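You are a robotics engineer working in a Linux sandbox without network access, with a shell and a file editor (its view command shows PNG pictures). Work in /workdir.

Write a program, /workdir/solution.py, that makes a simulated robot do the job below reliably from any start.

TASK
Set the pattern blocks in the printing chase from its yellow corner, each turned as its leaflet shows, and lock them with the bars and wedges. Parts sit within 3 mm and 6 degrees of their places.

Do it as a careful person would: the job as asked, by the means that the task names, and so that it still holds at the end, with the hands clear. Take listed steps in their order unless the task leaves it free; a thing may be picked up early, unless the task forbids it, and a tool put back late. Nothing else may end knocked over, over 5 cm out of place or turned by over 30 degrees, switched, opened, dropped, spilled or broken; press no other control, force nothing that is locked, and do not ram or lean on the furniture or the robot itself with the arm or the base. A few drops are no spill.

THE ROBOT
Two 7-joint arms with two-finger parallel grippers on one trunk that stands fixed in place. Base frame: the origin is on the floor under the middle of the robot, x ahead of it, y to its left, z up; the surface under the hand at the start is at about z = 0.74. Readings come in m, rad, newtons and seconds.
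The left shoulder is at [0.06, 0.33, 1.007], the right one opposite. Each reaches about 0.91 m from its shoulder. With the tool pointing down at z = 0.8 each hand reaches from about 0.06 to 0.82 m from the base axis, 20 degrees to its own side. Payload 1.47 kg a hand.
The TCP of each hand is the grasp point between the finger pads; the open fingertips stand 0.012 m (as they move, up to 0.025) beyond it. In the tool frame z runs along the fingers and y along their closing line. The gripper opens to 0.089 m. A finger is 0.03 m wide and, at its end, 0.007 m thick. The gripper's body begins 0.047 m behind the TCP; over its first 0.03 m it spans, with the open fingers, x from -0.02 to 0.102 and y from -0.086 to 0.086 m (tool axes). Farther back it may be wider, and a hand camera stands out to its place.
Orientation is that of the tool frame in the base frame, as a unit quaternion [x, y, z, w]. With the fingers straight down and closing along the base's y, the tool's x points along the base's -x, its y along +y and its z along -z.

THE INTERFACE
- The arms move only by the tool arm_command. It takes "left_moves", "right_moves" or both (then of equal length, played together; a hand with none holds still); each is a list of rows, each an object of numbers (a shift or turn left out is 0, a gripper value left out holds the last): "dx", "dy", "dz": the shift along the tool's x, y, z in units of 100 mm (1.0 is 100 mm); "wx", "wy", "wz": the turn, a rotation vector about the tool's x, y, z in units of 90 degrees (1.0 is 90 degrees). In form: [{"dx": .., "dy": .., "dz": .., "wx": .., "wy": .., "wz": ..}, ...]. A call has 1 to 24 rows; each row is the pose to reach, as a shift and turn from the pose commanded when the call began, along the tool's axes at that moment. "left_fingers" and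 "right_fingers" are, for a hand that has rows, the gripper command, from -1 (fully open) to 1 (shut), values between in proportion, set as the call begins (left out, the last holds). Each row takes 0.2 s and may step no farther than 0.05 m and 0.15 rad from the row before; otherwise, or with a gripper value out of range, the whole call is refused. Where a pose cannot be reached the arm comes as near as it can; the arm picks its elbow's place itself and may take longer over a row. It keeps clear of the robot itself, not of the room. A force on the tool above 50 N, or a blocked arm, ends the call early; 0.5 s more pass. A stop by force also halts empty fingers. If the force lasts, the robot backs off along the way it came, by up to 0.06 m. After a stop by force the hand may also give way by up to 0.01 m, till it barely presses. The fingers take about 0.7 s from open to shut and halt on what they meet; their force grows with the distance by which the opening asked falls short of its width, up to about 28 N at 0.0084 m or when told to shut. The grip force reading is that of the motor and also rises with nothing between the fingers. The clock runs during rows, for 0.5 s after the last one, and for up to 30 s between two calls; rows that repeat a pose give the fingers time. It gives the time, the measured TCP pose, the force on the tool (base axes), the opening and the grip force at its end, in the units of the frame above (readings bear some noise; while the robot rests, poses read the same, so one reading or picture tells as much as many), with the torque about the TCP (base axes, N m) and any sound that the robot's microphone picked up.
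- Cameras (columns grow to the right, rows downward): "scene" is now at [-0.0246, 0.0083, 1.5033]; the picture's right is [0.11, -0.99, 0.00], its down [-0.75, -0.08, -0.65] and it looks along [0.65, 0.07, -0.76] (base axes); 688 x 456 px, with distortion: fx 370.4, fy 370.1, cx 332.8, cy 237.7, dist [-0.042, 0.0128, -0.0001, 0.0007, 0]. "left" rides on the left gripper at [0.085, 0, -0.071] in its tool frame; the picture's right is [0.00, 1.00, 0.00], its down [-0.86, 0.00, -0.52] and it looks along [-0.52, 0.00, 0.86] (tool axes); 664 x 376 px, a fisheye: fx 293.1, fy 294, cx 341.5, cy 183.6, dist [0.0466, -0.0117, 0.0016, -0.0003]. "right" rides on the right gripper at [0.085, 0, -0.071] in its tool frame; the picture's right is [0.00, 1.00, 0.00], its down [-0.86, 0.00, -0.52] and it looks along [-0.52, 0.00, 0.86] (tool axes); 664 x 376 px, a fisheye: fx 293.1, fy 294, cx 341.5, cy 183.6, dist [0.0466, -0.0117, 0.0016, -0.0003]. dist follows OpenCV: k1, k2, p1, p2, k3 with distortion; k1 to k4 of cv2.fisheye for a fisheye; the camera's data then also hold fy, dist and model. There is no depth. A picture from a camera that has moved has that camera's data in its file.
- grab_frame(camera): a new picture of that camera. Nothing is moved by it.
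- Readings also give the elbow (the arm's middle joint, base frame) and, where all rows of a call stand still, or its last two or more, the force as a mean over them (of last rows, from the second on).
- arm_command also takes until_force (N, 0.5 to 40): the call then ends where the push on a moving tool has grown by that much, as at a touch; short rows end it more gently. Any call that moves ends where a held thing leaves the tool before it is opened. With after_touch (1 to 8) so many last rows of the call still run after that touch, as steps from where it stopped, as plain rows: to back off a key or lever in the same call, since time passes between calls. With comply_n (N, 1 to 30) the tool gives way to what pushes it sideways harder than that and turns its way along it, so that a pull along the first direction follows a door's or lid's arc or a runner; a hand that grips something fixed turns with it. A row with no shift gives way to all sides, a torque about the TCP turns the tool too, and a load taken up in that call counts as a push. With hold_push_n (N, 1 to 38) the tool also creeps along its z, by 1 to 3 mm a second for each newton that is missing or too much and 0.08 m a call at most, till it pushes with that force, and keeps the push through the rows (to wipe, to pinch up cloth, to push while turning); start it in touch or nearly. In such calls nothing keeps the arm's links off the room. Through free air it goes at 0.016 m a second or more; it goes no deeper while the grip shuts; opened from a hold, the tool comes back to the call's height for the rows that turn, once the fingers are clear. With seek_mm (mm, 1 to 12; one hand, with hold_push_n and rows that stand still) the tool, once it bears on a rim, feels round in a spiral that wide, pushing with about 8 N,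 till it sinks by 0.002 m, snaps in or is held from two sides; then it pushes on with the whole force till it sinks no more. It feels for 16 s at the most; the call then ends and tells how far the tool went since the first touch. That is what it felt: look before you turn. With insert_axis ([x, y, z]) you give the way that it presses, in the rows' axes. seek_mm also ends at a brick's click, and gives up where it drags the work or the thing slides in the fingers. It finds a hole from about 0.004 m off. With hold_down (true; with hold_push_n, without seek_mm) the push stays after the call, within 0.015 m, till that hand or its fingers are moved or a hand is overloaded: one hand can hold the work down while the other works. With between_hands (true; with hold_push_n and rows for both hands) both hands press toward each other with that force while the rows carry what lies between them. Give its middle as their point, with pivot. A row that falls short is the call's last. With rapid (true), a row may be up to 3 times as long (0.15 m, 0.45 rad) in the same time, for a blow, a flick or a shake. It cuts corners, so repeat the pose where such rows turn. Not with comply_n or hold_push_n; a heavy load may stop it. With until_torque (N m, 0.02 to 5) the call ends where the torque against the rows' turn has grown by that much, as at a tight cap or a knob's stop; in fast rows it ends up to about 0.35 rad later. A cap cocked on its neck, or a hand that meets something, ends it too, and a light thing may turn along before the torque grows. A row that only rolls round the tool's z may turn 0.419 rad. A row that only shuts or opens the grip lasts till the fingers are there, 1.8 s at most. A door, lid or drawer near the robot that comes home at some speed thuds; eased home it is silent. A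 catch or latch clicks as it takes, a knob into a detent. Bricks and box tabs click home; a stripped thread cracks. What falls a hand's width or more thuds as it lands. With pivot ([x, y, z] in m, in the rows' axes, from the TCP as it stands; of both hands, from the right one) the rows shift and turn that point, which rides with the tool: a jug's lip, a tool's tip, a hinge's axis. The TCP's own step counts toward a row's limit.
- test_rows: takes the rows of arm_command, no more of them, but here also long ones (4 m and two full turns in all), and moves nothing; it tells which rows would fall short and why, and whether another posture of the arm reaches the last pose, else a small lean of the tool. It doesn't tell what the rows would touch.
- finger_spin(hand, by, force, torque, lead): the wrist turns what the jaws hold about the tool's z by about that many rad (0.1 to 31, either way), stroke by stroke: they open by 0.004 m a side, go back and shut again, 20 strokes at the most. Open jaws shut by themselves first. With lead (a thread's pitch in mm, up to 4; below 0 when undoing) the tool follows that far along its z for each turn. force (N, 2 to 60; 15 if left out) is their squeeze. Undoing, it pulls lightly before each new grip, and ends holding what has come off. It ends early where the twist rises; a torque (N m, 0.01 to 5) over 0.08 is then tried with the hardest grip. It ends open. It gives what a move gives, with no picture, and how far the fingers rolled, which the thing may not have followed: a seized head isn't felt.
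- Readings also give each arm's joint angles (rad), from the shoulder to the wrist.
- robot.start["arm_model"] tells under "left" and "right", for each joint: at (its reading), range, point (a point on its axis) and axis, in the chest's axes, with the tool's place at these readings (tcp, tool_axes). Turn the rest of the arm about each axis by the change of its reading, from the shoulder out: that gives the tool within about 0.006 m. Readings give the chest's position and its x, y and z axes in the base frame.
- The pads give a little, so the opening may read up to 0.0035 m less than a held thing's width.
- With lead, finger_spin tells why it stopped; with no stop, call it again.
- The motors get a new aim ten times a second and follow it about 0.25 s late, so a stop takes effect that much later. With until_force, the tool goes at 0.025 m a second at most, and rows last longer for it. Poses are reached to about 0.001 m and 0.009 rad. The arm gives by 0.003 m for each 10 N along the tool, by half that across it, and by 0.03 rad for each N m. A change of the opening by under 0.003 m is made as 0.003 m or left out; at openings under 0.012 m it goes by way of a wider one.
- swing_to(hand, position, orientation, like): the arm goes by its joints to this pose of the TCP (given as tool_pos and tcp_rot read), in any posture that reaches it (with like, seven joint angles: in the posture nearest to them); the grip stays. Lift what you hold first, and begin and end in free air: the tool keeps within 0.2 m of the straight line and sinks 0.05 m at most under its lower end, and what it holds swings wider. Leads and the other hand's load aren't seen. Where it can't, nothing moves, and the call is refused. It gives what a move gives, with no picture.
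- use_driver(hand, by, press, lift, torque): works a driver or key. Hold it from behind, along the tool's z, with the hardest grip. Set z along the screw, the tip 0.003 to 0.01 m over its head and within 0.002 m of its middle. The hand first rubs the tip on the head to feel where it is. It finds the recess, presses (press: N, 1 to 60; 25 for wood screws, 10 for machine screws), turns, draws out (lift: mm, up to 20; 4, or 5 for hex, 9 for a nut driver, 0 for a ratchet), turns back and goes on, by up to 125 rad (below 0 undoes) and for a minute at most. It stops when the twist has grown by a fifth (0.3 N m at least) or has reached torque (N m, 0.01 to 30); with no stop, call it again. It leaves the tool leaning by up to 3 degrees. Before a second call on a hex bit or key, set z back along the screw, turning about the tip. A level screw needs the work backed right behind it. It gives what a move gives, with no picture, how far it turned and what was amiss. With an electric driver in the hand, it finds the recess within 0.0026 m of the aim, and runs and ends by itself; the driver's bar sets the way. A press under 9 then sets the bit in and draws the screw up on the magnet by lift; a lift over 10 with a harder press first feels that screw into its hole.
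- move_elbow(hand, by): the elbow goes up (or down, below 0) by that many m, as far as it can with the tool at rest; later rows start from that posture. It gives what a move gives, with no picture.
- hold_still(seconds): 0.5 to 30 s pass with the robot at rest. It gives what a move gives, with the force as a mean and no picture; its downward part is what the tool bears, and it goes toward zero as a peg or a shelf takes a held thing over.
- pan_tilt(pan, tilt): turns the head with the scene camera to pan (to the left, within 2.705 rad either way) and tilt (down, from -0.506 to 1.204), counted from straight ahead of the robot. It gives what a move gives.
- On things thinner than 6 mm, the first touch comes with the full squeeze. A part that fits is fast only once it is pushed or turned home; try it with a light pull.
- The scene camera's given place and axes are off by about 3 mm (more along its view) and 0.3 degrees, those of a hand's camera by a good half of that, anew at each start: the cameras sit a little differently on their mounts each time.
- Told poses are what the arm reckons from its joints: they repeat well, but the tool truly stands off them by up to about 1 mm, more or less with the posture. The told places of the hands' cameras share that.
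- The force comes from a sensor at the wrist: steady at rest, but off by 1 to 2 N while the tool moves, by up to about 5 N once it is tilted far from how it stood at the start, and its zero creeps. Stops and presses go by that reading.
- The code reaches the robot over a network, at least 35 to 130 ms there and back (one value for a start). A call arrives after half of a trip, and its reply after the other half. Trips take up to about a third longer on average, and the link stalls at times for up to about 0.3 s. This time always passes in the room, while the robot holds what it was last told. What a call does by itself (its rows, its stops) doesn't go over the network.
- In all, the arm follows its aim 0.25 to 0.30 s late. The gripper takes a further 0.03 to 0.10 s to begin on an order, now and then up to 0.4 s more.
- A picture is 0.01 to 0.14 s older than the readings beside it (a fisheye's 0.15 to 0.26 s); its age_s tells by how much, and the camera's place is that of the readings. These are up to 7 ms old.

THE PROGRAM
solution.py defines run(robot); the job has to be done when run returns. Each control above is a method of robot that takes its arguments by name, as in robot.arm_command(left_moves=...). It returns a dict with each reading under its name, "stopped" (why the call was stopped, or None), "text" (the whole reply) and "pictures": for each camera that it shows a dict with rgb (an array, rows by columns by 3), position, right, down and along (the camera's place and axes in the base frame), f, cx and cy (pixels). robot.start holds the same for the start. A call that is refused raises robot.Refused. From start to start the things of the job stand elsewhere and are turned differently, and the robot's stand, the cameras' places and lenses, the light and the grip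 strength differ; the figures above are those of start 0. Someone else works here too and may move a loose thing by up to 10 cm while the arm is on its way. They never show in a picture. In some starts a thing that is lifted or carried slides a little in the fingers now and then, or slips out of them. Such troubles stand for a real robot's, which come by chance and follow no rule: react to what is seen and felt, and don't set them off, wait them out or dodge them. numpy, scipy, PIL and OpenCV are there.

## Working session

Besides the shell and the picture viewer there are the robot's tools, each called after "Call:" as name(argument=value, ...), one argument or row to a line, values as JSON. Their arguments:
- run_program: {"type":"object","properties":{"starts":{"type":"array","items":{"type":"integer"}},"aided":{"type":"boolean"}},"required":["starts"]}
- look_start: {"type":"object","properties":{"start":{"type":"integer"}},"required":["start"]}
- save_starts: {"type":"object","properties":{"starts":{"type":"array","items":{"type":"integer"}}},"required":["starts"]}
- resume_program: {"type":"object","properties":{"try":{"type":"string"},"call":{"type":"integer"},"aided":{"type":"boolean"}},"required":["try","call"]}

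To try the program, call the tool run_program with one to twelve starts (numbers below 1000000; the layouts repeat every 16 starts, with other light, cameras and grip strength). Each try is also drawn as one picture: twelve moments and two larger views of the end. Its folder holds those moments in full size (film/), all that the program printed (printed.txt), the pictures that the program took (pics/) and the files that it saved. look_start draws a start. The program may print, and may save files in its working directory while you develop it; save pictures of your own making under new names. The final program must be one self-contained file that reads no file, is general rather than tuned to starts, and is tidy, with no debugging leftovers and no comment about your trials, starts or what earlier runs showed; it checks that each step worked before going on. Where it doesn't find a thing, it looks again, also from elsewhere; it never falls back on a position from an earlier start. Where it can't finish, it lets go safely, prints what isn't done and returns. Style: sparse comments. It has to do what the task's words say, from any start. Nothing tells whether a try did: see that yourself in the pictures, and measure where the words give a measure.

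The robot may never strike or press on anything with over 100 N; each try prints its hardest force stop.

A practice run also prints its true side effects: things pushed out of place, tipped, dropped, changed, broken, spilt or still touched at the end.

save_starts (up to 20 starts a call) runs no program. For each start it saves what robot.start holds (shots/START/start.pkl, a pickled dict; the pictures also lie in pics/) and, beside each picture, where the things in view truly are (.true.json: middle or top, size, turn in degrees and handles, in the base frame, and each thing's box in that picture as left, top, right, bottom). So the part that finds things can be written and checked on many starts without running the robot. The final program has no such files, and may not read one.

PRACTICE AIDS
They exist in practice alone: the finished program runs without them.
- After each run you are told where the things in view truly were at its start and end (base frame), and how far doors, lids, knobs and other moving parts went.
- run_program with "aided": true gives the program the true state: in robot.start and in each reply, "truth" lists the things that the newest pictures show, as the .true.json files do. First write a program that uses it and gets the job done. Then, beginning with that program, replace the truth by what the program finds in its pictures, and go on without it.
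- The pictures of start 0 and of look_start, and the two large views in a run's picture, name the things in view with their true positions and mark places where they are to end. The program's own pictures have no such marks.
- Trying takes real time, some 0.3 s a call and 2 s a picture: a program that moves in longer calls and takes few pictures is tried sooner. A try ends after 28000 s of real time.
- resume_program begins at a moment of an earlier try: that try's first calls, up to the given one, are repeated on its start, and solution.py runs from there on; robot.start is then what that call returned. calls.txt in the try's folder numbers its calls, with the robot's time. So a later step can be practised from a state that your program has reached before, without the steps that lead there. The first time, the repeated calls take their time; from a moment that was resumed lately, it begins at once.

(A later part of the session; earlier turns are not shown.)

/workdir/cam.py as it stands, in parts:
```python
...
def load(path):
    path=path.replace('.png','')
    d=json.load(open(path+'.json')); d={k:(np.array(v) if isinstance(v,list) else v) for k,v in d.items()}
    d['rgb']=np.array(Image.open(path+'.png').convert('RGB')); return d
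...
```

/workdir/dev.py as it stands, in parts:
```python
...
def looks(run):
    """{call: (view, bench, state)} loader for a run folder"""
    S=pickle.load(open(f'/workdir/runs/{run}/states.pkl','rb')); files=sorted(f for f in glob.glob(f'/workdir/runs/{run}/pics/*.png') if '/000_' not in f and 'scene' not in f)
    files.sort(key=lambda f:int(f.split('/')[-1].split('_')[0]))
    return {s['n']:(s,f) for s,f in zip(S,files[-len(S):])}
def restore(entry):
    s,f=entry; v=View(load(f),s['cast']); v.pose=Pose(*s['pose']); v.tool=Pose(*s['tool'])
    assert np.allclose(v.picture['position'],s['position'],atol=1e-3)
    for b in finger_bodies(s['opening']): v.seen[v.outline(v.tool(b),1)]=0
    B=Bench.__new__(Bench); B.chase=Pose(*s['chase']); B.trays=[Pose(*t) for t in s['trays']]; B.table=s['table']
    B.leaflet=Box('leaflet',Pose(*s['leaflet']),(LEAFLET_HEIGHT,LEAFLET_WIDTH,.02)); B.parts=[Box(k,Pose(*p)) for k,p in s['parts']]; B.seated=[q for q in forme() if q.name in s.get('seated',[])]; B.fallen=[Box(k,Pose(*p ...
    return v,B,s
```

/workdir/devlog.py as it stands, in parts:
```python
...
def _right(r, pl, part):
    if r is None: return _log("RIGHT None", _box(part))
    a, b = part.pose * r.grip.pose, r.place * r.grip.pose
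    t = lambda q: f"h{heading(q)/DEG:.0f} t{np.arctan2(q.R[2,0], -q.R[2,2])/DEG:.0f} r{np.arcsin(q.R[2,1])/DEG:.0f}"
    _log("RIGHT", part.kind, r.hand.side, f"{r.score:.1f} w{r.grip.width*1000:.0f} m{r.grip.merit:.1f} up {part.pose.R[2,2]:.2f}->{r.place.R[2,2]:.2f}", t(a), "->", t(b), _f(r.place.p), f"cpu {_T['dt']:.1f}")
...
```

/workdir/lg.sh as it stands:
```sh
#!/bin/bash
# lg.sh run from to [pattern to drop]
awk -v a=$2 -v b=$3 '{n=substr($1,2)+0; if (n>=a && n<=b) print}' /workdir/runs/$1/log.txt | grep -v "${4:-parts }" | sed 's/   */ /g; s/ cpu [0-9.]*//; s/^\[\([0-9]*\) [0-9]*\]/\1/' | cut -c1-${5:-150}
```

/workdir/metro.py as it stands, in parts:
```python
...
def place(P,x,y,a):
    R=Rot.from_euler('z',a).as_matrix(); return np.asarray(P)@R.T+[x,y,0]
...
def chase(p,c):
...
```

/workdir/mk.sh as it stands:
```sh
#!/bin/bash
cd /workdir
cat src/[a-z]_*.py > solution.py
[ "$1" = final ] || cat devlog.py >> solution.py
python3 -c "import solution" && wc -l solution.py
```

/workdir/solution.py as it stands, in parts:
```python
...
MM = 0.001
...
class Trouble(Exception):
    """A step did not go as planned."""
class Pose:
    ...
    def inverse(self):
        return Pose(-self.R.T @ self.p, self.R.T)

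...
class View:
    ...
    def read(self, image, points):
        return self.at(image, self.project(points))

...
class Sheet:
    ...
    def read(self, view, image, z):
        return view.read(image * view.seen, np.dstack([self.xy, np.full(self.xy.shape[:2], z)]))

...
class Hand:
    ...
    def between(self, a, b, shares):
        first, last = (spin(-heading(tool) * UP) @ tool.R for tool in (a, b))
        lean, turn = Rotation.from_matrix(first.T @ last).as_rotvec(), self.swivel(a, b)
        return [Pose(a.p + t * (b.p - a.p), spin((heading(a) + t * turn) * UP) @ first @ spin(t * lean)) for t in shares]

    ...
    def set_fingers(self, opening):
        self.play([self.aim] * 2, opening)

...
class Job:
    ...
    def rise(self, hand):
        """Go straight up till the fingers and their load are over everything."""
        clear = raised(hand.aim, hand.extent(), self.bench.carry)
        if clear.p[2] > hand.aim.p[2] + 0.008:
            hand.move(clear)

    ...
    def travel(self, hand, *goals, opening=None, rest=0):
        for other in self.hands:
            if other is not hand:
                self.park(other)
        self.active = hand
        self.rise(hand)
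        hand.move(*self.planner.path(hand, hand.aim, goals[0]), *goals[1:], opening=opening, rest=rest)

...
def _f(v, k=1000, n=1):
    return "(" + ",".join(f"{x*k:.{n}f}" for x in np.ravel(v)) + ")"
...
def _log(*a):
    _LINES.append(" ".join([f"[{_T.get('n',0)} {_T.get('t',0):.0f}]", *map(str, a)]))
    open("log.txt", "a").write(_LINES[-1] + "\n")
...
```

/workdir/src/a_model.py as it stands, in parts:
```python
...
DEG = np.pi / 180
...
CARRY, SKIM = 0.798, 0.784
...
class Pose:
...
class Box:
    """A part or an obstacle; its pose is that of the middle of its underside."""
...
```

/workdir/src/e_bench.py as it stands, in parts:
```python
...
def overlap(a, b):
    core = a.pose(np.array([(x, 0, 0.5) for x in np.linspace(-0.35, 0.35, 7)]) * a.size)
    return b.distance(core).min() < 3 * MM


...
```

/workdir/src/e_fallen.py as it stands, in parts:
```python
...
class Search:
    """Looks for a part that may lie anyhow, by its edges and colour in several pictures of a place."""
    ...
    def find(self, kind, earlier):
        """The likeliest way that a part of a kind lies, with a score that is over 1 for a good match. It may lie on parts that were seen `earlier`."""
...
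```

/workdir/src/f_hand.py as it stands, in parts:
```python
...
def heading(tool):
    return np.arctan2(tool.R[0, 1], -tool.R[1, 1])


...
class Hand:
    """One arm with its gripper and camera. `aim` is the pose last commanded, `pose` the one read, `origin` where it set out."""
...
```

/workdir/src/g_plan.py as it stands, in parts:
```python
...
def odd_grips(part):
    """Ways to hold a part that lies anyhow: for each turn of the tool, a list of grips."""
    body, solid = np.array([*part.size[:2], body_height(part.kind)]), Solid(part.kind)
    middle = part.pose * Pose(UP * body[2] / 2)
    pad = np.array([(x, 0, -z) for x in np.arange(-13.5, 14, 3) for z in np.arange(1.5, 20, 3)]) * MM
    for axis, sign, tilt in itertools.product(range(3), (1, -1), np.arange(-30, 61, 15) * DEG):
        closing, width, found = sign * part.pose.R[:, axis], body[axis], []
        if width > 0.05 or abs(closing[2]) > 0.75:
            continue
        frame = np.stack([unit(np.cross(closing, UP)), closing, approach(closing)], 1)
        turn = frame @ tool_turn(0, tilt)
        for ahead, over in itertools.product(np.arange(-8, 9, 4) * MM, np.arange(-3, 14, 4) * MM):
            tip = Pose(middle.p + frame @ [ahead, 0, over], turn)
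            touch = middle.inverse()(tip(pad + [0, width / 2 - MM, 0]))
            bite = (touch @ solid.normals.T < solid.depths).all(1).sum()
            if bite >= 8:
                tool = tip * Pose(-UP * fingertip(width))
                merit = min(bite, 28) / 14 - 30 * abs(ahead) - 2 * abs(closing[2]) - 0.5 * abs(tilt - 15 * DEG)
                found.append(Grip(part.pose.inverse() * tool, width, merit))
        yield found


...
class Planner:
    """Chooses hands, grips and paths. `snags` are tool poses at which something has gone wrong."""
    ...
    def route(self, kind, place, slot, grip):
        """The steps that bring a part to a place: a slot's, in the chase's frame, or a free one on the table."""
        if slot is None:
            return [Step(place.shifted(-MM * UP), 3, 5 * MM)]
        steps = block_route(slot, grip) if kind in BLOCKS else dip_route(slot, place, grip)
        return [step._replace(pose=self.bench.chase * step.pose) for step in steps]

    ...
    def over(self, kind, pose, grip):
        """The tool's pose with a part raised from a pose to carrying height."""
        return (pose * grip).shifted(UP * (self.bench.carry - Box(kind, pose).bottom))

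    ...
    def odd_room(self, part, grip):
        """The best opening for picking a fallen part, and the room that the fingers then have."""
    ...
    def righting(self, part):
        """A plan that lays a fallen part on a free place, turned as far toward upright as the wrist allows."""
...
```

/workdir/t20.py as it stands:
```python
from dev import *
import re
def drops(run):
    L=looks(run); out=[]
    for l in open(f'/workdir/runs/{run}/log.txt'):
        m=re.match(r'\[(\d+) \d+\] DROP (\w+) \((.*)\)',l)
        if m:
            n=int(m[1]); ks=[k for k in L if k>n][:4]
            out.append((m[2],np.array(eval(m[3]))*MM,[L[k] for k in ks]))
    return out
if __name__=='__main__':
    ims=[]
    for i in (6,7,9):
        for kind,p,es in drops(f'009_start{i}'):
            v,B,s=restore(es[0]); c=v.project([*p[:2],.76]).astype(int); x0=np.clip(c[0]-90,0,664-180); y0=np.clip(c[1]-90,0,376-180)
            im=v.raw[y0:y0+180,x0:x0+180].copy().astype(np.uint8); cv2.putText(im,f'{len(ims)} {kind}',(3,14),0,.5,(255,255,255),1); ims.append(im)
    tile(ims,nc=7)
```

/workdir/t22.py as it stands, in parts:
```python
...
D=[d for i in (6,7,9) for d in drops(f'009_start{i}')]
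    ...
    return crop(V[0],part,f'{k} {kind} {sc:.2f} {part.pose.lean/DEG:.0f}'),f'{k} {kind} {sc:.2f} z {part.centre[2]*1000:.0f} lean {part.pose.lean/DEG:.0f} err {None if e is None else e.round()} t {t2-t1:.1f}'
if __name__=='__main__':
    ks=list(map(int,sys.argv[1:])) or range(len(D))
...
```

```bash
cd /workdir && cat > t23.py <<'E'
from t22 import *
class Rb: start=pickle.load(open('/workdir/shots/0/start.pkl','rb'))
def t(q): return f"h{heading(q)/DEG:.0f} t{np.arctan2(q.R[2,0], -q.R[2,2])/DEG:.0f} r{np.arcsin(q.R[2,1])/DEG:.0f}"
def one(k):
    kind,p,es=D[k]; R=[restore(e) for e in es]; V=[r[0] for r in R]; B=R[-1][1]; B.carry=CARRY+.035
    B.parts=[q for q in B.parts if not(q.kind==kind and np.linalg.norm((q.pose.p-p)[:2])<0.035)]
    part,sc=Search(V,p+[0.02,-0.02,0],B).find(kind,[Box(k_,Pose(*q)) for k_,q in R[0][2]['parts']])
    H=[Hand(Rb,s) for s in ('left','right')]
    for h in H: h.aim=h.home
    P=Planner(B,H); out=f'{k} {kind} {sc:.2f} lean {part.pose.lean/DEG:.0f}:'
    if sc<1: return out
    B.parts=[q for q in B.parts if not overlap(q,part)]
    for i in range(4):
        B.fallen=[part]; t0=time.time(); r=P.righting(part)
        if r is None: return out+' NONE'
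        out+=f" [{r.hand.side[0]} {r.score:.1f} w{r.grip.width*1000:.0f} room {P.odd_room(part,r.grip)[0]*1000:.1f} {t(part.pose*r.grip.pose)}>{t(r.place*r.grip.pose)} up {r.place.R[2,2]:.1f} {time.time()-t0:.0f}s]"
        if r.place.R[2,2]>.7: break
        part=Box(kind,r.place)
    return out
if __name__=='__main__':
    ks=list(map(int,sys.argv[1:])) or range(len(D))
    with Pool(2) as P: print(*P.map(one,ks),sep='\n')
E
OMP_NUM_THREADS=1 python3 t23.py
```

```text
0 point 1.51 lean 2: [r 10.2 w36 room 5.6 h18 t15 r2>h45 t15 r-0 up 1.0 1s]
1 wedge 1.70 lean 88: [l 8.1 w40 room 4.4 h-78 t-30 r2>h-45 t58 r-0 up 1.0 1s]
2 leaf 1.52 lean 1: [l 10.3 w36 room 6.0 h12 t15 r1>h-45 t14 r-0 up 1.0 1s]
3 ring 1.23 lean 88: [r 9.6 w36 room 6.0 h87 t60 r1>h45 t-28 r-0 up 1.0 2s]
4 bar 1.51 lean 3: [r 10.4 w24 room 5.3 h-31 t15 r3>h45 t15 r0 up 1.0 1s]
5 point 1.36 lean 2: [r 9.6 w36 room 5.0 h-69 t0 r-1>h45 t-2 r-0 up 1.0 1s]
6 wedge 1.18 lean 34: [r 9.9 w17 room 6.0 h90 t15 r-3>h45 t-19 r-0 up 1.0 1s]
7 ring 1.27 lean 1: [r 10.3 w36 room 5.9 h17 t15 r1>h45 t15 r0 up 1.0 2s]
8 point 1.32 lean 1: [r 10.4 w36 room 6.0 h13 t15 r0>h45 t15 r-0 up 1.0 1s]
9 leaf 1.25 lean 94: [l 0.0 w36 room 0.6 h-6 t15 r-39>h-45 t20 r0 up 0.0 0s] [l 9.8 w36 room 6.0 h-45 t-30 r0>h-45 t60 r-0 up 1.0 1s]
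10 point 1.56 lean 157: [r 3.3 w36 room 6.0 h-92 t-15 r-17>h45 t60 r0 up 0.0 1s] [r 9.8 w36 room 6.0 h45 t-30 r0>h45 t60 r0 up 1.0 1s]
11 wedge 1.67 lean 88: [l 3.9 w40 room 5.1 h-90 t0 r-1>h-45 t-2 r-0 up 0.0 1s] [l 8.7 w40 room 4.9 h-45 t-30 r0>h-45 t60 r0 up 1.0 1s]
12 leaf 1.48 lean 90: [l 9.4 w36 room 6.0 h-98 t60 r-1>h-45 t-30 r0 up 1.0 1s]
13 ring 1.38 lean 89: [r 4.3 w36 room 4.6 h-20 t15 r-0>h45 t14 r-0 up 0.0 2s] [r 9.8 w36 room 6.0 h45 t-30 r0>h45 t60 r0 up 1.0 2s]
14 bar 0.90 lean 65:
15 point 1.61 lean 3: [r 10.1 w36 room 6.0 h15 t15 r3>h45 t15 r0 up 1.0 1s]
16 ring 1.40 lean 178: [l 4.7 w36 room 5.4 h-23 t-30 r1>h-45 t62 r0 up 0.0 1s] [l 9.8 w36 room 6.0 h-45 t-30 r0>h-45 t60 r-0 up 1.0 2s]
17 point 1.53 lean 3: [r 10.3 w36 room 6.0 h17 t15 r2>h45 t13 r-0 up 1.0 2s]
18 leaf 1.36 lean 90: [r 9.5 w36 room 6.0 h90 t-30 r0>h45 t60 r0 up 1.0 1s]
19 bar 1.91 lean 24: NONE
20 point 0.78 lean 93:
21 wedge 1.38 lean 5: [l 10.3 w40 room 6.0 h-4 t15 r-1>h-45 t20 r-0 up 1.0 1s]
22 leaf 0.84 lean 10:
23 ring 1.37 lean 3: [l 10.1 w36 room 6.0 h5 t-0 r2>h-45 t-1 r0 up 1.0 2s]
24 bar 1.84 lean 6: [l 10.6 w24 room 6.0 h-24 t15 r-1>h-45 t21 r0 up 1.0 1s]
25 point 1.56 lean 3: [r 9.9 w36 room 6.0 h84 t15 r2>h45 t17 r0 up 1.0 2s]
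26 wedge 1.40 lean 3: [r 9.9 w17 room 6.0 h-77 t15 r-2>h45 t16 r-0 up 1.0 1s]
27 ring 1.30 lean 88: [r 9.3 w36 room 6.0 h-94 t-30 r-0>h45 t58 r-0 up 1.0 1s]
28 point 1.48 lean 1: [l 10.1 w36 room 5.7 h-64 t15 r1>h-45 t15 r0 up 1.0 2s]
29 leaf 1.41 lean 1: [l 10.3 w36 room 6.0 h28 t15 r1>h-45 t14 r0 up 1.0 1s]
30 bar 1.81 lean 8: [l 9.9 w24 room 6.0 h-82 t15 r-2>h-45 t8 r0 up 1.0 1s]
31 point 1.54 lean 89: [l 8.1 w36 room 3.7 h-113 t60 r-1>h-90 t-29 r-0 up 1.0 2s]
```

```bash
cd /workdir && python3 - <<'E'
p='src/g_plan.py'; s=open(p).read()
s=s.replace("itertools.product(np.arange(-8, 9, 4) * MM, np.arange(-3, 14, 4) * MM)","itertools.product(np.linspace(-0.22, 0.22, 5) * body[0], np.arange(-3, 14, 4) * MM)")
s=s.replace("- 30 * abs(ahead) - 2 * abs(closing[2])","- abs(ahead) / body[0] - 2 * abs(closing[2])")
open(p,'w').write(s)
E
cat > exp_drop2.py <<'E'


_DROPS = dict(done=set(), rng=None)
_lay = Job.lay
def lay(job, hand, place, slot, extra):
    b, P = job.bench, job.planner
    if _DROPS["rng"] is None:
        _DROPS["rng"] = np.random.default_rng(int(abs(b.chase.p[0]) * 1e6))
        _DROPS["at"] = set(_DROPS["rng"].choice(16, NDROP, replace=False)) | {int(_DROPS["rng"].integers(16, 18)), int(_DROPS["rng"].integers(18, 20))}
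    rng, k = _DROPS["rng"], job.slots.index(slot) if slot else -1
    if k in _DROPS["at"] and k not in _DROPS["done"]:
        _DROPS["done"].add(k)
        job.rise(hand)
        first = P.route(hand.held, place, slot, hand.grip)[0].pose
        goal = hand.between(hand.aim, P.over(hand.held, first, hand.grip), [rng.uniform(0.05, 1.0)])[0]
        job.travel(hand, goal)
        _log("DROP", hand.held, _f((hand.aim * hand.grip.inverse()).p))
        hand.set_fingers(hand.width + 0.015); hand.set_fingers(0)
        hand.origin = hand.aim
        raise Trouble("dropped on purpose")
    return _lay(job, hand, place, slot, extra)
Job.lay = lay
NDROP = 4
E
./mk.sh && cat exp_drop2.py >> solution.py && python3 -c "import solution"
```

```text
1979 solution.py
```

Call:
run_program(
  starts=[1,3],
  aided=true,
)

```text
start 1: the program ran to its end; ended at 1672 s after 898 calls; force stops 0; side effects: none; picture: runs/010_start1/film.png
truly, at the start (base frame, m): printing chase middle [0.604, 0.065, 0.75], turned 166.0 degrees; leaf block middle [0.652, 0.25, 0.76], turned -176.0 degrees; point block middle [0.646, -0.182, 0.76], turned 3.0 degrees; point block middle [0.579, -0.196, 0.76], turned 3.0 degrees; leaf block middle [0.652, 0.316, 0.76], turned -175.0 degrees; point block middle [0.652, -0.13, 0.76], turned 176.0 degrees; ring block middle [0.652, 0.382, 0.76], turned 176.0 degrees; ring block middle [0.579, 0.316, 0.76], turned 95.0 degrees; point block middle [0.579, -0.262, 0.76], turned -176.0 degrees; point block middle [0.725, 0.25, 0.76], turned -92.0 degrees; ring block middle [0.725, -0.13, 0.76], turned -90.0 degrees; ring block middle [0.652, -0.262, 0.76], turned 178.0 degrees; point block middle [0.725, 0.316, 0.76],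 turned 91.0 degrees; leaf block middle [0.591, 0.487, 0.754], turned 71.0 degrees; point block middle [0.579, 0.25, 0.76], turned 86.0 degrees; point block middle [0.742, -0.212, 0.76], turned 111.0 degrees
truly, at the end (base frame, m): printing chase middle [0.604, 0.065, 0.75], turned 166.0 degrees; leaf block middle [0.579, 0.106, 0.762], turned 76.0 degrees; point block middle [0.587, -0.007, 0.762], turned -104.0 degrees; point block middle [0.666, 0.01, 0.762], turned -14.0 degrees; leaf block middle [0.553, 0.002, 0.762], turned 166.0 degrees; point block middle [0.622, -0.016, 0.762], turned 166.0 degrees; ring block middle [0.605, 0.063, 0.762], turned 76.0 degrees; ring block middle [0.64, 0.054, 0.762], turned -14.0 degrees; point block middle [0.614, 0.097, 0.762], turned -14.0 degrees; point block middle [0.675, 0.045, 0.762], turned -104.0 degrees; ring block middle [0.631, 0.019, 0.762], turned -104.0 degrees; ring block middle [0.596, 0.028, 0.762], turned 166.0 degrees; point block middle [0.57, 0.072, 0.762], turned 166.0 degrees; leaf block middle [0.684, 0.08, 0.762], turned -14.0 degrees; point block middle [0.561, 0.037, 0.762], turned 76.0 degrees; point block middle [0.649, 0.089, 0.762], turned 76.0 degrees
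Not done: the leaf block 1,1 is not seen to be in its place
!! Trouble in put a wedge slipped out of the fingers
[704 1265] !! Trouble in take a wedge does not lie as it did
[730 1323] !! Trouble in take a wedge does not lie as it did
[747 1359] !! Trouble in step the fingers have no room for a grip
[756 1374] !! Trouble in step the fingers have no room for a grip
[825 1516] !! Trouble in move the right hand was stopped on its way
[825 1516] !! Trouble in put a wedge slipped out of the fingers
[896 1665] FAULTS ['leaf block 1,1']
[897 1671] END real 2878

start 3: the program ran to its end; ended at 1247 s after 743 calls; force stops 0; side effects: none; picture: runs/010_start3/film.png
truly, at the start (base frame, m): printing chase middle [0.705, 0.021, 0.75], turned -92.0 degrees; leaf block middle [0.702, 0.2, 0.76], turned -176.0 degrees; point block middle [0.702, -0.246, 0.76], turned -89.0 degrees; point block middle [0.629, -0.246, 0.76], turned 3.0 degrees; leaf block middle [0.656, 0.436, 0.754], turned -174.0 degrees; point block middle [0.702, -0.18, 0.76], turned 176.0 degrees; ring block middle [0.754, 0.332, 0.76], turned -169.0 degrees; ring block middle [0.629, 0.266, 0.76], turned 95.0 degrees; point block middle [0.629, -0.312, 0.76], turned -176.0 degrees; point block middle [0.775, 0.2, 0.76], turned -92.0 degrees; ring block middle [0.775, -0.18, 0.76], turned -90.0 degrees; ring block middle [0.702, -0.312, 0.76], turned 178.0 degrees; point block middle [0.775, 0.266, 0.76], turned 91.0 degrees; leaf block middle [0.629, 0.332, 0.76], turned -2.0 degrees; point block middle [0.629, 0.2, 0.76], turned 86.0 degrees; point block middle [0.775, -0.246, 0.76], turned 87.0 degrees
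truly, at the end (base frame, m): printing chase middle [0.705, 0.021, 0.75], turned -92.0 degrees; leaf block middle [0.778, -0.016, 0.762], turned -92.0 degrees; point block middle [0.709, 0.094, 0.762], turned -2.0 degrees; point block middle [0.449, 0.001, 0.754], turned -135.0 degrees; leaf block middle [0.656, 0.436, 0.754], turned -174.0 degrees; point block middle [0.706, -0.014, 0.762], turned -92.0 degrees; ring block middle [0.743, 0.021, 0.762], turned -92.0 degrees; ring block middle [0.744, 0.057, 0.762], turned -2.0 degrees; point block middle [0.742, -0.016, 0.762], turned 178.0 degrees; point block middle [0.78, 0.056, 0.762], turned -92.0 degrees; ring block middle [0.707, 0.022, 0.762], turned 178.0 degrees; ring block middle [0.707, 0.059, 0.762], turned 88.0 degrees; point block middle [0.745, 0.093, 0.762], turned 88.0 degrees; leaf block middle [0.781, 0.092, 0.762], turned -2.0 degrees; point block middle [0.779, 0.02, 0.762], turned -2.0 degrees; point block middle [0.775, -0.246, 0.76], turned 87.0 degrees
Not done: the leaf block 4,1 is not set
Not done: the point block 4,2 is not set
Not done: the point block 4,3 is not set
Not done: the leaf block 4,4 is not set
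Not done: the first bar is not set
Not done: the second bar is not set
Not done: the first wedge is not set
Not done: the second wedge is not set
Not done: the left hand could not reach
 1195] !! Trouble in move the left hand could not reach
[705 1202] !! Trouble in move the left hand could not reach
[711 1208] !! Trouble in move the left hand could not reach
[717 1216] !! Trouble in move the left hand could not reach
[723 1223] !! Trouble in move the left hand could not reach
[729 1230] !! Trouble in move the left hand could not reach
[735 1236] !! Trouble in move the left hand could not reach
[741 1244] !! Trouble in move the left hand could not reach
[742 1247] END real 1930
```

```bash
cd /workdir && grep -h -E "!!|DROP|RIGHT|EXAMINE|examined|search|CLEAR|SHORT|DETOUR|GLANCE|not borne|STOPPED" runs/010_start1/log.txt | sed 's/   */ /g; s/ cpu [0-9.]*//' | cut -c1-170
```

```text
[67 119] SHORT left (576.7,-0.6,840.2) head -14 lean 20 t: row 4, 5 (row 4: the arm would meet the other arm; short by 0.129 m and 0.087 rad; no clear 
[87 152] SHORT left (537.6,15.5,840.2) head -104 lean 20 t: row 5, 6 (row 5: the arm would meet the other arm; short by 0.017 m and 0.017 rad; no clear 
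[88 152] SHORT left (534.7,4.1,840.2) head 76 lean 20 t: row 5, 6 (row 5: the arm would meet the other arm; short by 0.152 m and 0.157 rad; no clear 
[89 152] SHORT left (543.1,8.0,840.4) head -14 lean 38 t: row 4, 5 (row 4: the arm would meet the other arm; short by 0.064 m and 0.07 rad; no clear p
[90 152] SHORT left (549.7,6.3,837.6) head -14 lean 0 t: row 4, 5 (row 4: the arm would meet the other arm; short by 0.077 m and 0.087 rad; no clear 
[160 278] DROP ring (601.2,30.7,798.7)
[162 281] !! Trouble in put a ring slipped out of the fingers
[163 282] EXAMINE (602.1,30.3,822.1)
[173 298] search 1.45 ring (542.2,43.7,761.3) up (0.02,0.01,-1.00) true-est (-0.2,-0.7,0.7)
[173 298] examined: missing [] fallen ['ring (542.2,43.7,761.3) up (0.02,0.01,-1.00) true-est (-0.2,-0.7,0.7)']
[173 298] RIGHT ring left 3.7 w36 m0.4 up -1.00->0.00 h-12 t60 r-1 -> h-45 t-31 r0 (439.9,10.1,758.0)
[184 329] EXAMINE (430.0,20.0,758.0)
[192 340] search 1.46 ring (430.6,20.0,756.0) up (-0.73,0.68,0.02) true-est (0.4,-0.0,2.0)
[192 340] examined: missing [] fallen ['ring (430.6,20.0,756.0) up (-0.73,0.68,0.02) true-est (0.4,-0.0,2.0)']
[192 340] RIGHT ring left 10.3 w36 m1.6 up 0.02->1.00 h-43 t60 r-1 -> h-45 t-29 r-0 (430.0,20.0,740.0)
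[203 367] EXAMINE (430.0,20.0,754.0)
[211 378] examined: missing [] fallen []
[282 494] STOPPED stopped in row 7 (left hand): the held thing left the tool; the commanded pose is now the measured one
[282 494] !! Trouble in move the left hand was stopped on its way
[282 494] !! Trouble in put a ring slipped out of the fingers
[283 495] EXAMINE (592.0,246.3,821.5)
[292 505] examined: missing [] fallen []
[321 564] DROP ring (593.4,85.7,798.7)
[323 566] !! Trouble in put a ring slipped out of the fingers
[324 568] EXAMINE (593.7,87.1,822.1)
[333 580] examined: missing [] fallen []
[348 610] SHORT right (561.9,91.3,840.2) head -14 lean 20 rt: row 4, 5 (row 4: the arm would meet the other arm; short by 0.151 m and 0.14 rad; another p
[349 610] SHORT right (552.1,75.9,840.2) head 76 lean 20 rt: row 5, 6 (row 5: the arm would meet the other arm; short by 0.087 m and 0.087 rad; no clear
[357 629] DROP point (580.2,115.1,799.5)
[359 631] !! Trouble in put a point slipped out of the fingers
[360 632] EXAMINE (581.8,118.3,822.9)
[369 644] examined: missing [] fallen []
[369 644] CLEAR ['point (580.0,114.4,762.3) up (0.00,0.00,1.00) true-est (0.0,0.6,-0.3)'] point (580.0,114.4,762.3) up (0.00,0.00,1.00) true-est (0.0,0.6,-0.3)
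[475 836] SHORT left (565.4,122.5,840.2) head -104 lean 20 t: row 5, 6 (row 5: the arm would meet the other arm; short by 0.064 m and 0.82 rad; no clear p
[476 836] SHORT left (652.2,240.8,840.2) head 94 lean 20 t: row 2, 3, 4, 5, 6, 7 (row 2: the arm would meet the other arm; short by 0.1 m and 0.559 rad;
[486 860] DROP leaf (630.0,212.8,797.7)
[488 863] !! Trouble in put a leaf slipped out of the fingers
[489 864] EXAMINE (634.8,210.5,824.3)
[498 874] not borne out leaf (631.2,236.2,760.0) up (0.00,0.00,1.00) true-est (0.8,-5.2,6.0)
[498 874] search 1.13 leaf (632.1,230.8,764.8) up (-0.00,0.32,0.95) true-est (-0.1,0.2,1.2)
[498 874] examined: missing [] fallen ['leaf (632.1,230.8,764.8) up (-0.00,0.32,0.95) true-est (-0.1,0.2,1.2)']
[498 874] RIGHT leaf left 10.1 w36 m1.4 up 0.95->1.00 h-13 t15 r18 -> h-45 t11 r-0 (430.0,20.0,740.0)
[509 903] EXAMINE (430.0,20.0,754.0)
[517 912] examined: missing [] fallen []
[570 1000] SHORT right (638.3,125.0,848.6) head -14 lean 26 rt: row 4, 5 (row 4: the arm would meet the other arm; short by 0.156 m and 0.087 rad; no clear
[570 1000] PLAN second bar right DETOUR score 2.71 of 1 (703.2,-359.5,740.0)y0.4 head 0 tilt 10
[587 1030] SHORT left (410.1,-97.6,841.4) head -90 lean 10 t: row 2, 3, 4 (row 2: the arm would meet the other arm; short by 0.017 m and 0.052 rad; anothe
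[588 1030] SHORT left (410.1,-104.3,841.4) head 90 lean 10 t: row 2, 3, 4, 5 (row 2: the arm would meet the other arm; short by 0.084 m and 0.244 rad; ano
[598 1051] DROP bar (528.2,15.9,800.0)
[600 1053] !! Trouble in put a bar slipped out of the fingers
[601 1054] EXAMINE (533.3,9.6,827.0)
[610 1065] search 1.99 bar (443.7,-46.1,751.1) up (-0.00,-0.02,1.00)
[610 1065] examined: missing [] fallen []
[648 1136] DROP wedge (515.5,71.6,802.6)
[650 1139] !! Trouble in put a wedge slipped out of the fingers
[651 1140] EXAMINE (514.5,67.8,826.1)
[661 1153] not borne out wedge (514.4,64.5,760.3) up (0.00,0.00,1.00)
[661 1153] search 1.25 wedge (515.4,64.4,773.4) up (0.07,0.19,-0.98)
[661 1153] examined: missing [] fallen ['wedge (515.4,64.4,773.4) up (0.07,0.19,-0.98)']
[661 1153] RIGHT wedge left 2.8 w17 m0.2 up -0.98->0.00 h75 t-15 r1 -> h-45 t64 r0 (421.5,28.5,760.0)
[673 1192] EXAMINE (430.0,20.0,760.0)
[681 1202] search 0.79 wedge (429.3,17.8,762.4) up (-0.69,0.72,-0.01)
[681 1202] examined: missing ['wedge'] fallen []
[681 1202] GLANCE (515.4,64.4,773.4) ['wedge']
[683 1211] GLANCE (580.0,0.0,740.0) ['wedge']
[685 1215] GLANCE (410.0,0.0,740.0) ['wedge']
[687 1220] GLANCE (580.0,170.0,740.0) ['wedge']
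[689 1225] GLANCE (410.0,170.0,740.0) ['wedge']
[691 1229] GLANCE (580.0,-170.0,740.0) ['wedge']
[694 1238] GLANCE (750.0,0.0,740.0) ['wedge']
[698 1248] GLANCE (410.0,-170.0,740.0) ['wedge']
[704 1265] !! Trouble in take a wedge does not lie as it did
[705 1267] EXAMINE (428.7,19.7,822.8)
[715 1284] not borne out wedge (428.7,19.8,752.0) up (0.00,0.00,1.00)
[715 1284] search 0.78 wedge (429.4,17.7,762.3) up (-0.68,0.73,0.01)
[715 1284] examined: missing ['wedge'] fallen []
[715 1284] GLANCE (428.7,19.7,822.8) ['wedge']
[717 1293] GLANCE (410.0,0.0,740.0) ['wedge']
[719 1296] GLANCE (410.0,170.0,740.0) ['wedge']
[721 1300] GLANCE (580.0,0.0,740.0) ['wedge']
[723 1305] GLANCE (410.0,-170.0,740.0) ['wedge']
[730 1323] !! Trouble in take a wedge does not lie as it did
[731 1325] EXAMINE (428.6,19.7,821.5)
[741 1342] not borne out wedge (428.8,20.3,752.0) up (0.00,0.00,1.00)
[741 1342] search 0.78 wedge (429.8,17.8,760.8) up (-0.69,0.72,-0.02)
[741 1342] examined: missing ['wedge'] fallen []
[741 1342] GLANCE (428.6,19.7,821.5) ['wedge']
[743 1351] GLANCE (410.0,0.0,740.0) ['wedge']
[745 1355] GLANCE (410.0,170.0,740.0) ['wedge']
[747 1359] CLEAR ['leaf (576.3,110.4,762.3) up (0.00,0.00,1.00) true-est (2.7,-4.4,-0.3)'] None
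[747 1359] !! Trouble in step the fingers have no room for a grip
[748 1366] EXAMINE (379.3,169.6,912.7)
[756 1374] examined: missing [] fallen []
[756 1374] CLEAR ['leaf (576.3,110.4,762.3) up (0.00,0.00,1.00) true-est (2.7,-4.4,-0.3)'] None
[756 1374] !! Trouble in step the fingers have no room for a grip
[757 1384] EXAMINE (348.7,109.6,852.3)
[765 1392] not borne out wedge (427.1,12.0,752.0) up (0.00,0.00,1.00)
[765 1392] search 1.16 wedge (429.9,16.9,759.9) up (-0.67,0.74,-0.03)
[765 1392] examined: missing [] fallen ['wedge (429.9,16.9,759.9) up (-0.67,0.74,-0.03)']
[765 1392] RIGHT wedge left 10.2 w17 m1.6 up -0.03->1.00 h-48 t60 r-1 -> h-45 t-32 r-0 (430.0,20.0,740.0)
[766 1392] SHORT left (437.4,12.6,772.6) head -45 lean 32 t: row 5 (row 5: joint 1 at its end (1 is at the shoulder); short by 0.07 m and 0.017 rad; anot
[766 1392] RIGHT wedge left 10.0 w17 m1.6 up -0.03->1.00 h-48 t60 r-1 -> h-90 t-32 r-0 (430.0,20.0,740.0)
[767 1392] SHORT left (430.0,9.6,866.6) head -90 lean 32 t: row 4, 5 (row 4: joint 1 at its end (1 is at the shoulder); short by 0.001 m and 0.07 rad; a
[767 1392] RIGHT wedge left 9.8 w17 m1.6 up -0.03->1.00 h-48 t60 r-1 -> h-135 t-32 r-0 (430.0,20.0,740.0)
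[779 1428] EXAMINE (430.0,20.0,752.0)
[788 1442] search 1.43 wedge (430.8,19.2,753.9) up (-0.11,0.04,0.99)
[788 1442] examined: missing [] fallen []
[815 1495] PLAN second wedge right DETOUR score 2.93 of 1 (758.3,-305.1,746.0)y88.5 head 88 tilt 10
[825 1516] STOPPED stopped in row 13 (right hand): the held thing left the tool; the commanded pose is now the measured one
[825 1516] !! Trouble in move the right hand was stopped on its way
[825 1516] !! Trouble in put a wedge slipped out of the fingers
[826 1517] EXAMINE (525.2,-75.6,822.4)
[836 1531] search 1.49 wedge (564.3,-115.3,763.9) up (-0.02,-0.21,0.98)
[836 1531] search 0.83 ring (604.4,26.0,791.4) up (0.05,-0.20,0.98) true-est (-8.4,2.0,-29.4)
[836 1531] examined: missing ['ring'] fallen ['wedge (564.3,-115.3,763.9) up (-0.02,-0.21,0.98)']
[836 1531] RIGHT wedge right 10.3 w40 m1.5 up 0.98->1.00 h27 t15 r-11 -> h45 t8 r-0 (430.0,20.0,740.0)
[847 1562] EXAMINE (430.0,20.0,752.0)
[856 1578] search 1.39 wedge (431.8,20.0,755.0) up (-0.07,-0.04,1.00)
[856 1578] search 0.86 ring (555.8,36.3,791.8) up (0.97,-0.25,0.04) true-est (40.2,-8.3,-29.8)
[856 1578] examined: missing ['ring'] fallen []
[856 1578] GLANCE (564.3,-115.3,763.9) ['ring']
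```

View /workdir/runs/010_start1/film.png

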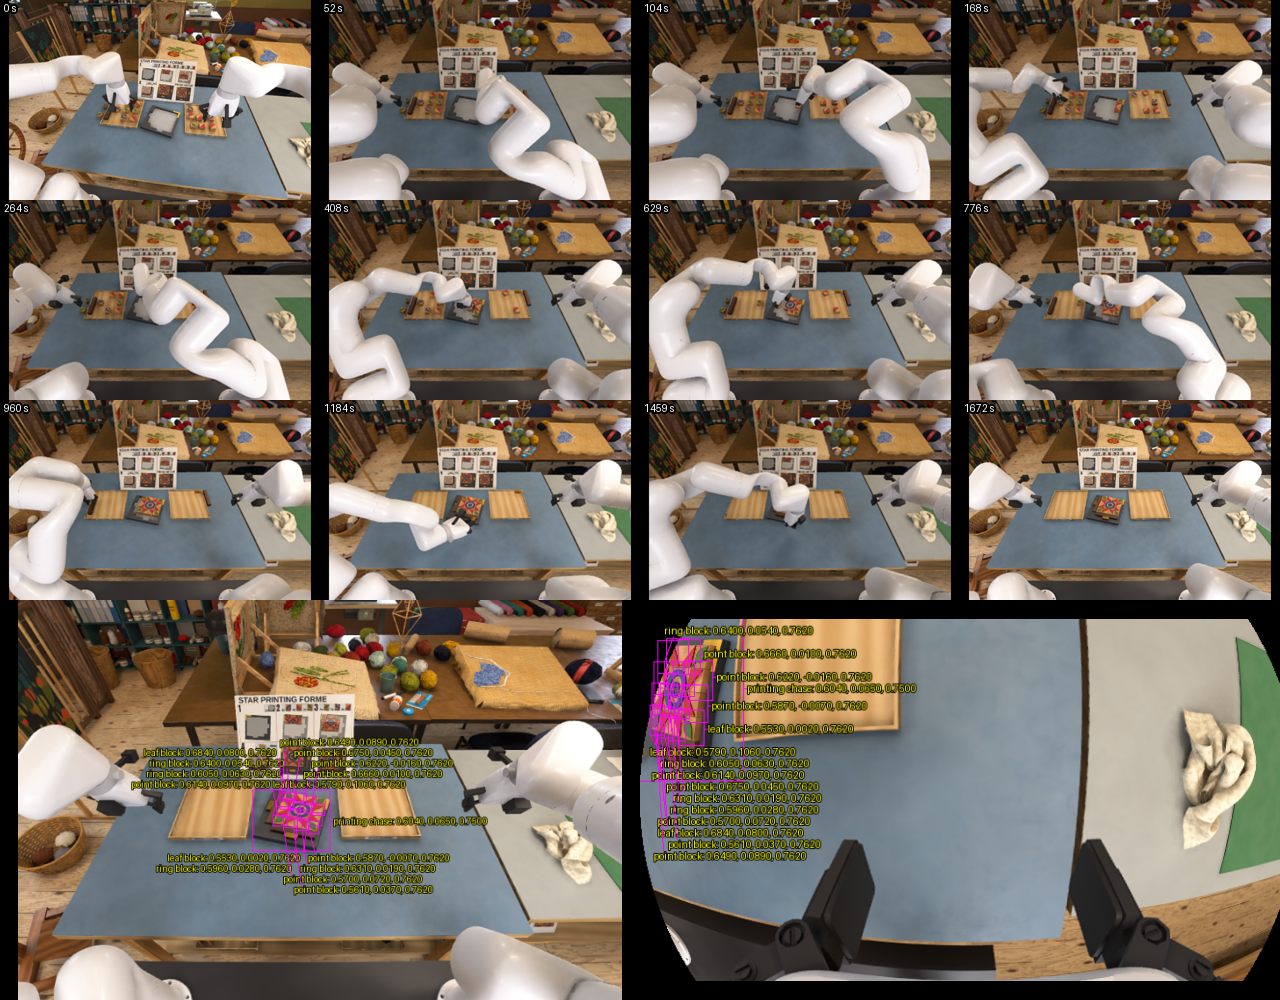

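```bash
cd /workdir && grep -h -E "!!|DROP|RIGHT|EXAMINE|examined|search|CLEAR|SHORT|DETOUR|GLANCE|not borne|STOPPED|out of reach" runs/010_start3/log.txt | grep -v "other arm" | sed 's/   */ /g; s/ cpu [0-9.]*//' | cut -c1-190 | head -60; grep -n "" runs/010_start3/calls.txt | sed -n '650,656p' | cut -c1-300
```

```text
[127 219] DROP ring (682.3,152.7,798.3)
[129 222] !! Trouble in put a ring slipped out of the fingers
[130 223] EXAMINE (684.6,150.2,821.7)
[139 233] not borne out ring (682.7,149.2,754.0) up (0.00,0.00,1.00) true-est (-0.7,0.8,13.0)
[139 233] search 1.36 ring (682.1,150.4,766.0) up (-0.02,-0.33,0.94) true-est (-0.1,-0.4,1.0)
[139 233] examined: missing [] fallen ['ring (682.1,150.4,766.0) up (-0.02,-0.33,0.94) true-est (-0.1,-0.4,1.0)']
[139 233] RIGHT ring left 9.9 w36 m1.5 up 0.94->1.00 h-50 t15 r-14 -> h-45 t29 r0 (450.0,0.0,740.0)
[150 261] EXAMINE (450.0,0.0,754.0)
[158 270] examined: missing [] fallen []
[187 322] DROP ring (748.1,163.7,798.3)
[189 325] !! Trouble in put a ring slipped out of the fingers
[190 326] EXAMINE (746.9,164.6,821.7)
[199 336] examined: missing [] fallen []
[206 354] !! Trouble in grasp the fingers missed a ring
[207 355] EXAMINE (741.7,186.1,769.4)
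[216 365] not borne out leaf (782.8,93.8,762.0) up (0.00,0.00,1.00) true-est (-1.8,-1.8,-0.0)
[216 365] search 1.17 leaf (780.8,92.8,761.3) up (0.02,0.02,1.00) true-est (0.2,-0.8,0.7)
[216 365] examined: missing [] fallen ['leaf (780.8,92.8,761.3) up (0.02,0.02,1.00) true-est (0.2,-0.8,0.7)']
[216 365] RIGHT None leaf (780.8,92.8,761.3) up (0.02,0.02,1.00) true-est (0.2,-0.8,0.7)
[216 365] CLEAR [] None
[216 365] !! Trouble in step the fingers have no room for a grip
[217 374] EXAMINE (711.3,126.5,852.2)
[225 383] examined: missing [] fallen []
[232 400] !! Trouble in grasp the fingers missed a ring
[233 401] EXAMINE (743.4,187.4,769.4)
[242 411] examined: missing [] fallen []
[249 428] !! Trouble in grasp the fingers missed a ring
[250 429] EXAMINE (745.0,188.4,769.4)
[259 440] examined: missing [] fallen []
[266 457] !! Trouble in grasp the fingers missed a ring
[267 458] EXAMINE (746.3,189.3,769.4)
[276 468] examined: missing [] fallen []
[283 485] !! Trouble in grasp the fingers missed a ring
[284 486] EXAMINE (748.1,190.5,769.4)
[293 497] examined: missing [] fallen []
[300 514] !! Trouble in grasp the fingers missed a ring
[301 515] EXAMINE (750.6,191.3,769.4)
[310 526] examined: missing [] fallen []
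[317 544] !! Trouble in grasp the fingers missed a ring
[318 545] EXAMINE (752.0,192.3,769.4)
[327 556] examined: missing [] fallen []
[334 573] !! Trouble in grasp the fingers missed a ring
[335 574] EXAMINE (753.8,192.8,769.4)
[344 585] examined: missing [] fallen []
[351 602] !! Trouble in grasp the fingers missed a ring
[352 603] EXAMINE (755.3,193.7,769.4)
[361 614] examined: missing [] fallen []
[368 631] !! Trouble in grasp the fingers missed a ring
[369 632] EXAMINE (756.4,194.4,769.4)
[378 643] examined: missing [] fallen []
[385 661] !! Trouble in grasp the fingers missed a ring
[386 662] EXAMINE (757.8,194.9,769.4)
[395 672] examined: missing [] fallen []
[406 696] !! Trouble in lay the ring met something on its way
[411 702] !! Trouble in lay the ring met something on its way
[419 716] EXAMINE (737.6,4.0,790.7)
[427 725] examined: missing [] fallen []
[427 725] EXAMINE (450.0,0.0,740.0)
[435 743] examined: missing [] fallen []
[463 792] !! Trouble in take a point does not lie as it did
650:650 1130.0 s arm_command
651:651 1131.2 s arm_command
652:652 1134.8 s arm_command
653:653 1136.0 s arm_command
654:654 1137.5 s arm_command
655:655 1138.5 s arm_command
656:656 1139.5 s arm_command
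```

```bash
cd /workdir && ./lg.sh 010_start3 199 207 "zzz" 170; echo; ./lg.sh 010_start3 395 412 "parts \|forme" 170; echo;  ./lg.sh 010_start3 455 465 "zzz" 170; echo; grep -h -E "!!|DROP|RIGHT|EXAMINE|examined|search|CLEAR|SHORT|DETOUR|GLANCE|not borne|STOPPED|out of reach" runs/010_start3/log.txt | grep -v "other arm" | sed 's/   */ /g; s/ cpu [0-9.]*//' | cut -c1-200 | sed -n '61,92p'
```

```text
199 parts 48422 sure 6
199 parts 48422 sure 6
199 parts 48422 sure 4
199 parts 48422 sure 6
199 examined: missing [] fallen []
199 PLAN ring block 2,3 left direct score 3.66 of 3 (743.6,186.6,746.0)y-120.3 head -30 tilt 20
202 parts 48422 sure 6
202 same (-0.6,-1.1,0.0) 3.0 true-est (0.9,-4.4,6.0)
204 feel l g4 short 0.0 err (0.2,-0.3,0.2) F (-0.5,1.0,0.6) op 45.1 
205 fingers 0 -> 38.0 F (-0.4,1.4,2.9)
206 fingers 45 -> 44.3 F (-0.6,0.9,0.5)
206 !! Trouble in grasp the fingers missed a ring
206 RECOVER at (735.6,189.3,788.2) None
207 EXAMINE (741.7,186.1,769.4)

395 examined: missing [] fallen []
395 PLAN ring block 2,3 left direct score 3.68 of 3 (759.6,194.7,746.0)y-133.6 head -44 tilt 20
398 same (-0.7,-0.5,0.0) 0.1 true-est (1.1,-3.2,5.0)
400 feel l g4 short 0.0 err (0.4,0.5,-0.5) F (-0.6,1.2,0.3) op 45.1 
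401 fingers 0 -> 37.2 F (-0.9,0.9,0.1)
404 grip ring shift (0.4,-0.6,0.2) turn (0.0,-0.6,-0.0) fit (0.68,0.83)
404 chase True (704.6,21.2,739.6)y-92.1 moved (-0.4,-0.3,-0.4) fit (0.86,0.63)
406 feel l g4 short 20.5 err (0.5,-0.2,20.5) F (-0.2,0.6,-0.1) op 36.3 STOP
406 !! Trouble in lay the ring met something on its way
409 grip ring shift (-0.6,0.3,-0.3) turn (0.0,0.6,0.0) fit (0.81,0.83)
409 chase True (705.0,21.5,739.9)y-92.1 moved (0.4,0.3,0.3) fit (0.91,0.71)
411 feel l g4 short 18.7 err (0.2,-0.1,18.7) F (0.1,0.5,-0.2) op 35.9 STOP
411 !! Trouble in lay the ring met something on its way
411 RECOVER at (731.3,4.9,809.5) ring

456 chase True (704.8,21.1,740.1)y-92.1 moved (-0.0,-0.5,0.3) fit (0.88,0.69)
456 parts 48422 sure 8
456 forme -1.4,-0.8,0? 0.1,0.6,0 -0.4,-0.5,0 0.1,0.3,0 0.6,-0.6,-1 -0.1,-0.5,-1 0.4,0.5,-1
456 PLAN point block 2,4 right direct score 3.39 of 5 (630.6,-311.8,746.0)y-175.9 head 4 tilt 20
457 SHORT right (729.5,-31.2,840.2) head -2 lean 20 rt: row 4, 5 (row 4: the arm would meet the other arm; short by 0.062 m and 0.017 rad; no clear
457 PLAN point block 2,4 right direct score 3.15 of 5 (630.6,-311.8,746.0)y-175.9 head 94 tilt 30
463 parts 48422 sure 7
463 same None
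463 !! Trouble in take a point does not lie as it did
463 RECOVER at (631.4,-322.0,840.3) None
464 EXAMINE (630.6,-312.0,823.0)

[464 795] EXAMINE (630.6,-312.0,823.0)
[473 807] examined: missing [] fallen []
[502 866] DROP point (675.1,-44.9,797.6)
[504 868] !! Trouble in put a point slipped out of the fingers
[505 869] EXAMINE (675.3,-44.9,822.9)
[514 879] search 1.49 point (676.7,-0.2,764.3) up (0.48,0.88,0.03) true-est (-0.7,-0.8,1.7)
[514 879] examined: missing [] fallen ['point (676.7,-0.2,764.3) up (0.48,0.88,0.03) true-est (-0.7,-0.8,1.7)']
[514 879] RIGHT point right 5.1 w36 m2.0 up 0.03->0.00 h62 t15 r0 -> h45 t13 r-0 (440.1,-9.9,758.0)
[525 909] EXAMINE (450.0,0.0,758.0)
[534 925] search 1.49 point (448.5,-0.6,756.9) up (0.70,0.72,0.01) true-est (0.5,-0.4,1.1)
[534 925] examined: missing [] fallen ['point (448.5,-0.6,756.9) up (0.70,0.72,0.01) true-est (0.5,-0.4,1.1)']
[534 925] RIGHT point right 9.8 w36 m1.5 up 0.01->1.00 h46 t-30 r0 -> h45 t60 r-0 (450.0,0.0,740.0)
[535 925] RIGHT point left 9.7 w36 m1.5 up 0.01->1.00 h46 t-30 r0 -> h-45 t60 r-0 (450.0,0.0,740.0)
[547 956] EXAMINE (450.0,0.0,754.0)
[555 966] examined: missing [] fallen []
[556 966] SHORT left (454.9,7.4,840.2) head -135 lean 20 t: row 1, 2, 3, 4, 5, 6, 7, 8, 9 (row 1: joint 3, 5 at its end (1 is at the shoulder); short by
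[557 966] SHORT left (455.6,8.1,840.4) head -135 lean 38 t: row 2, 3, 4, 5, 6, 7, 8 (row 2: joint 3, 5, 7 at its end (1 is at the shoulder); short by 0.
[652 1135] DROP leaf (665.3,39.6,800.2)
[654 1138] !! Trouble in put a leaf slipped out of the fingers
[655 1138] EXAMINE (663.7,39.0,823.6)
[663 1154] . arm_command ['left hand out of reach, approached as far as the arm can: row 5 (row 5: the arm is stretched; short by 0.01 m and 0.0 rad)']
[663 1154] !! Trouble in move the left hand could not reach
[664 1155] EXAMINE (686.4,46.2,852.1)
[669 1160] . arm_command ['left hand out of reach, approached as far as the arm can: row 4 (row 4: the arm is stretched; short by 0.016 m and 0.0 rad)']
[669 1160] !! Trouble in move the left hand could not reach
[670 1161] EXAMINE (695.4,65.4,852.2)
[675 1167] . arm_command ['left hand out of reach, approached as far as the arm can: row 4 (row 4: the arm is stretched; short by 0.015 m and 0.0 rad)']
[675 1167] !! Trouble in move the left hand could not reach
[676 1168] EXAMINE (705.0,83.1,852.1)
[681 1174] . arm_command ['left hand out of reach, approached as far as the arm can: row 4 (row 4: the arm is stretched; short by 0.017 m and 0.0 rad)']
[681 1174] !! Trouble in move the left hand could not reach
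[682 1175] EXAMINE (713.4,103.4,852.6)
```

```bash
cd /workdir && cat t18.py | head -40; python3 t18.py 420 010_start3:203 010_start3:209 010_start3:211 010_start3:213 010_start3:215 010_start3:404
```

```text
from dev import *
from t2 import draw
ims=[]; W=int(sys.argv[1])
for a in sys.argv[2:]:
    run,n=a.split(':'); L=looks(run); n=int(n); keys=list(L); v,B,s=restore(L[n]); _,B,s2=restore(L[keys[min(keys.index(n)+1,len(keys)-1)]])
    im=draw(v,shape_of('chase'),B.chase,2)
    for p in B.parts: im=draw(v,shape_of(p.kind),p.pose,2,im)
    if s['held']: im=draw(v,shape_of(s['held']),v.tool*Pose(*s['grip']).inverse(),2,im)
    c=(v.project(v.tool([0,0,.04]))*2).astype(int); x0=np.clip(c[0]-W//2,0,1328-W); y0=np.clip(c[1]-W//2,0,752-W)
    ims.append(im[y0:y0+W,x0:x0+W])
tile(ims,nc=1300//W)Traceback (most recent call last):
  File "/workdir/t18.py", line 5, in <module>
    run,n=a.split(':'); L=looks(run); n=int(n); keys=list(L); v,B,s=restore(L[n]); _,B,s2=restore(L[keys[min(keys.index(n)+1,len(keys)-1)]])
                                                                            ~^^^
KeyError: 203
```

```bash
cd /workdir && python3 - <<'E'
from dev import *
L=looks('010_start3'); print([k for k in L if 195<k<220 or 395<k<412 or 455<k<466])
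E
python3 t18.py 420 010_start3:202 010_start3:212 010_start3:216 010_start3:404 010_start3:409 010_start3:463; ./lg.sh 010_start3 655 670 "parts \|forme" 200; sed -n '659,664p' runs/010_start3/calls.txt
```

```text
[197, 199, 202, 210, 212, 214, 216, 219, 398, 404, 409, 456, 463]
655 EXAMINE (663.7,39.0,823.6)
663 . arm_command ['left hand out of reach, approached as far as the arm can: row 5 (row 5: the arm is stretched; short by 0.01 m and 0.0 rad)']
663 !! Trouble in move the left hand could not reach
663 RECOVER at (676.8,46.3,869.6) None
664 EXAMINE (686.4,46.2,852.1)
669 . arm_command ['left hand out of reach, approached as far as the arm can: row 4 (row 4: the arm is stretched; short by 0.016 m and 0.0 rad)']
669 !! Trouble in move the left hand could not reach
669 RECOVER at (685.9,65.4,869.8) None
670 EXAMINE (695.4,65.4,852.2)
659 1149.4 s arm_command
660 1149.5 s grab_frame
661 1151.5 s arm_command
662 1151.6 s grab_frame
663 1153.6 s arm_command
664 1154.6 s arm_command
```

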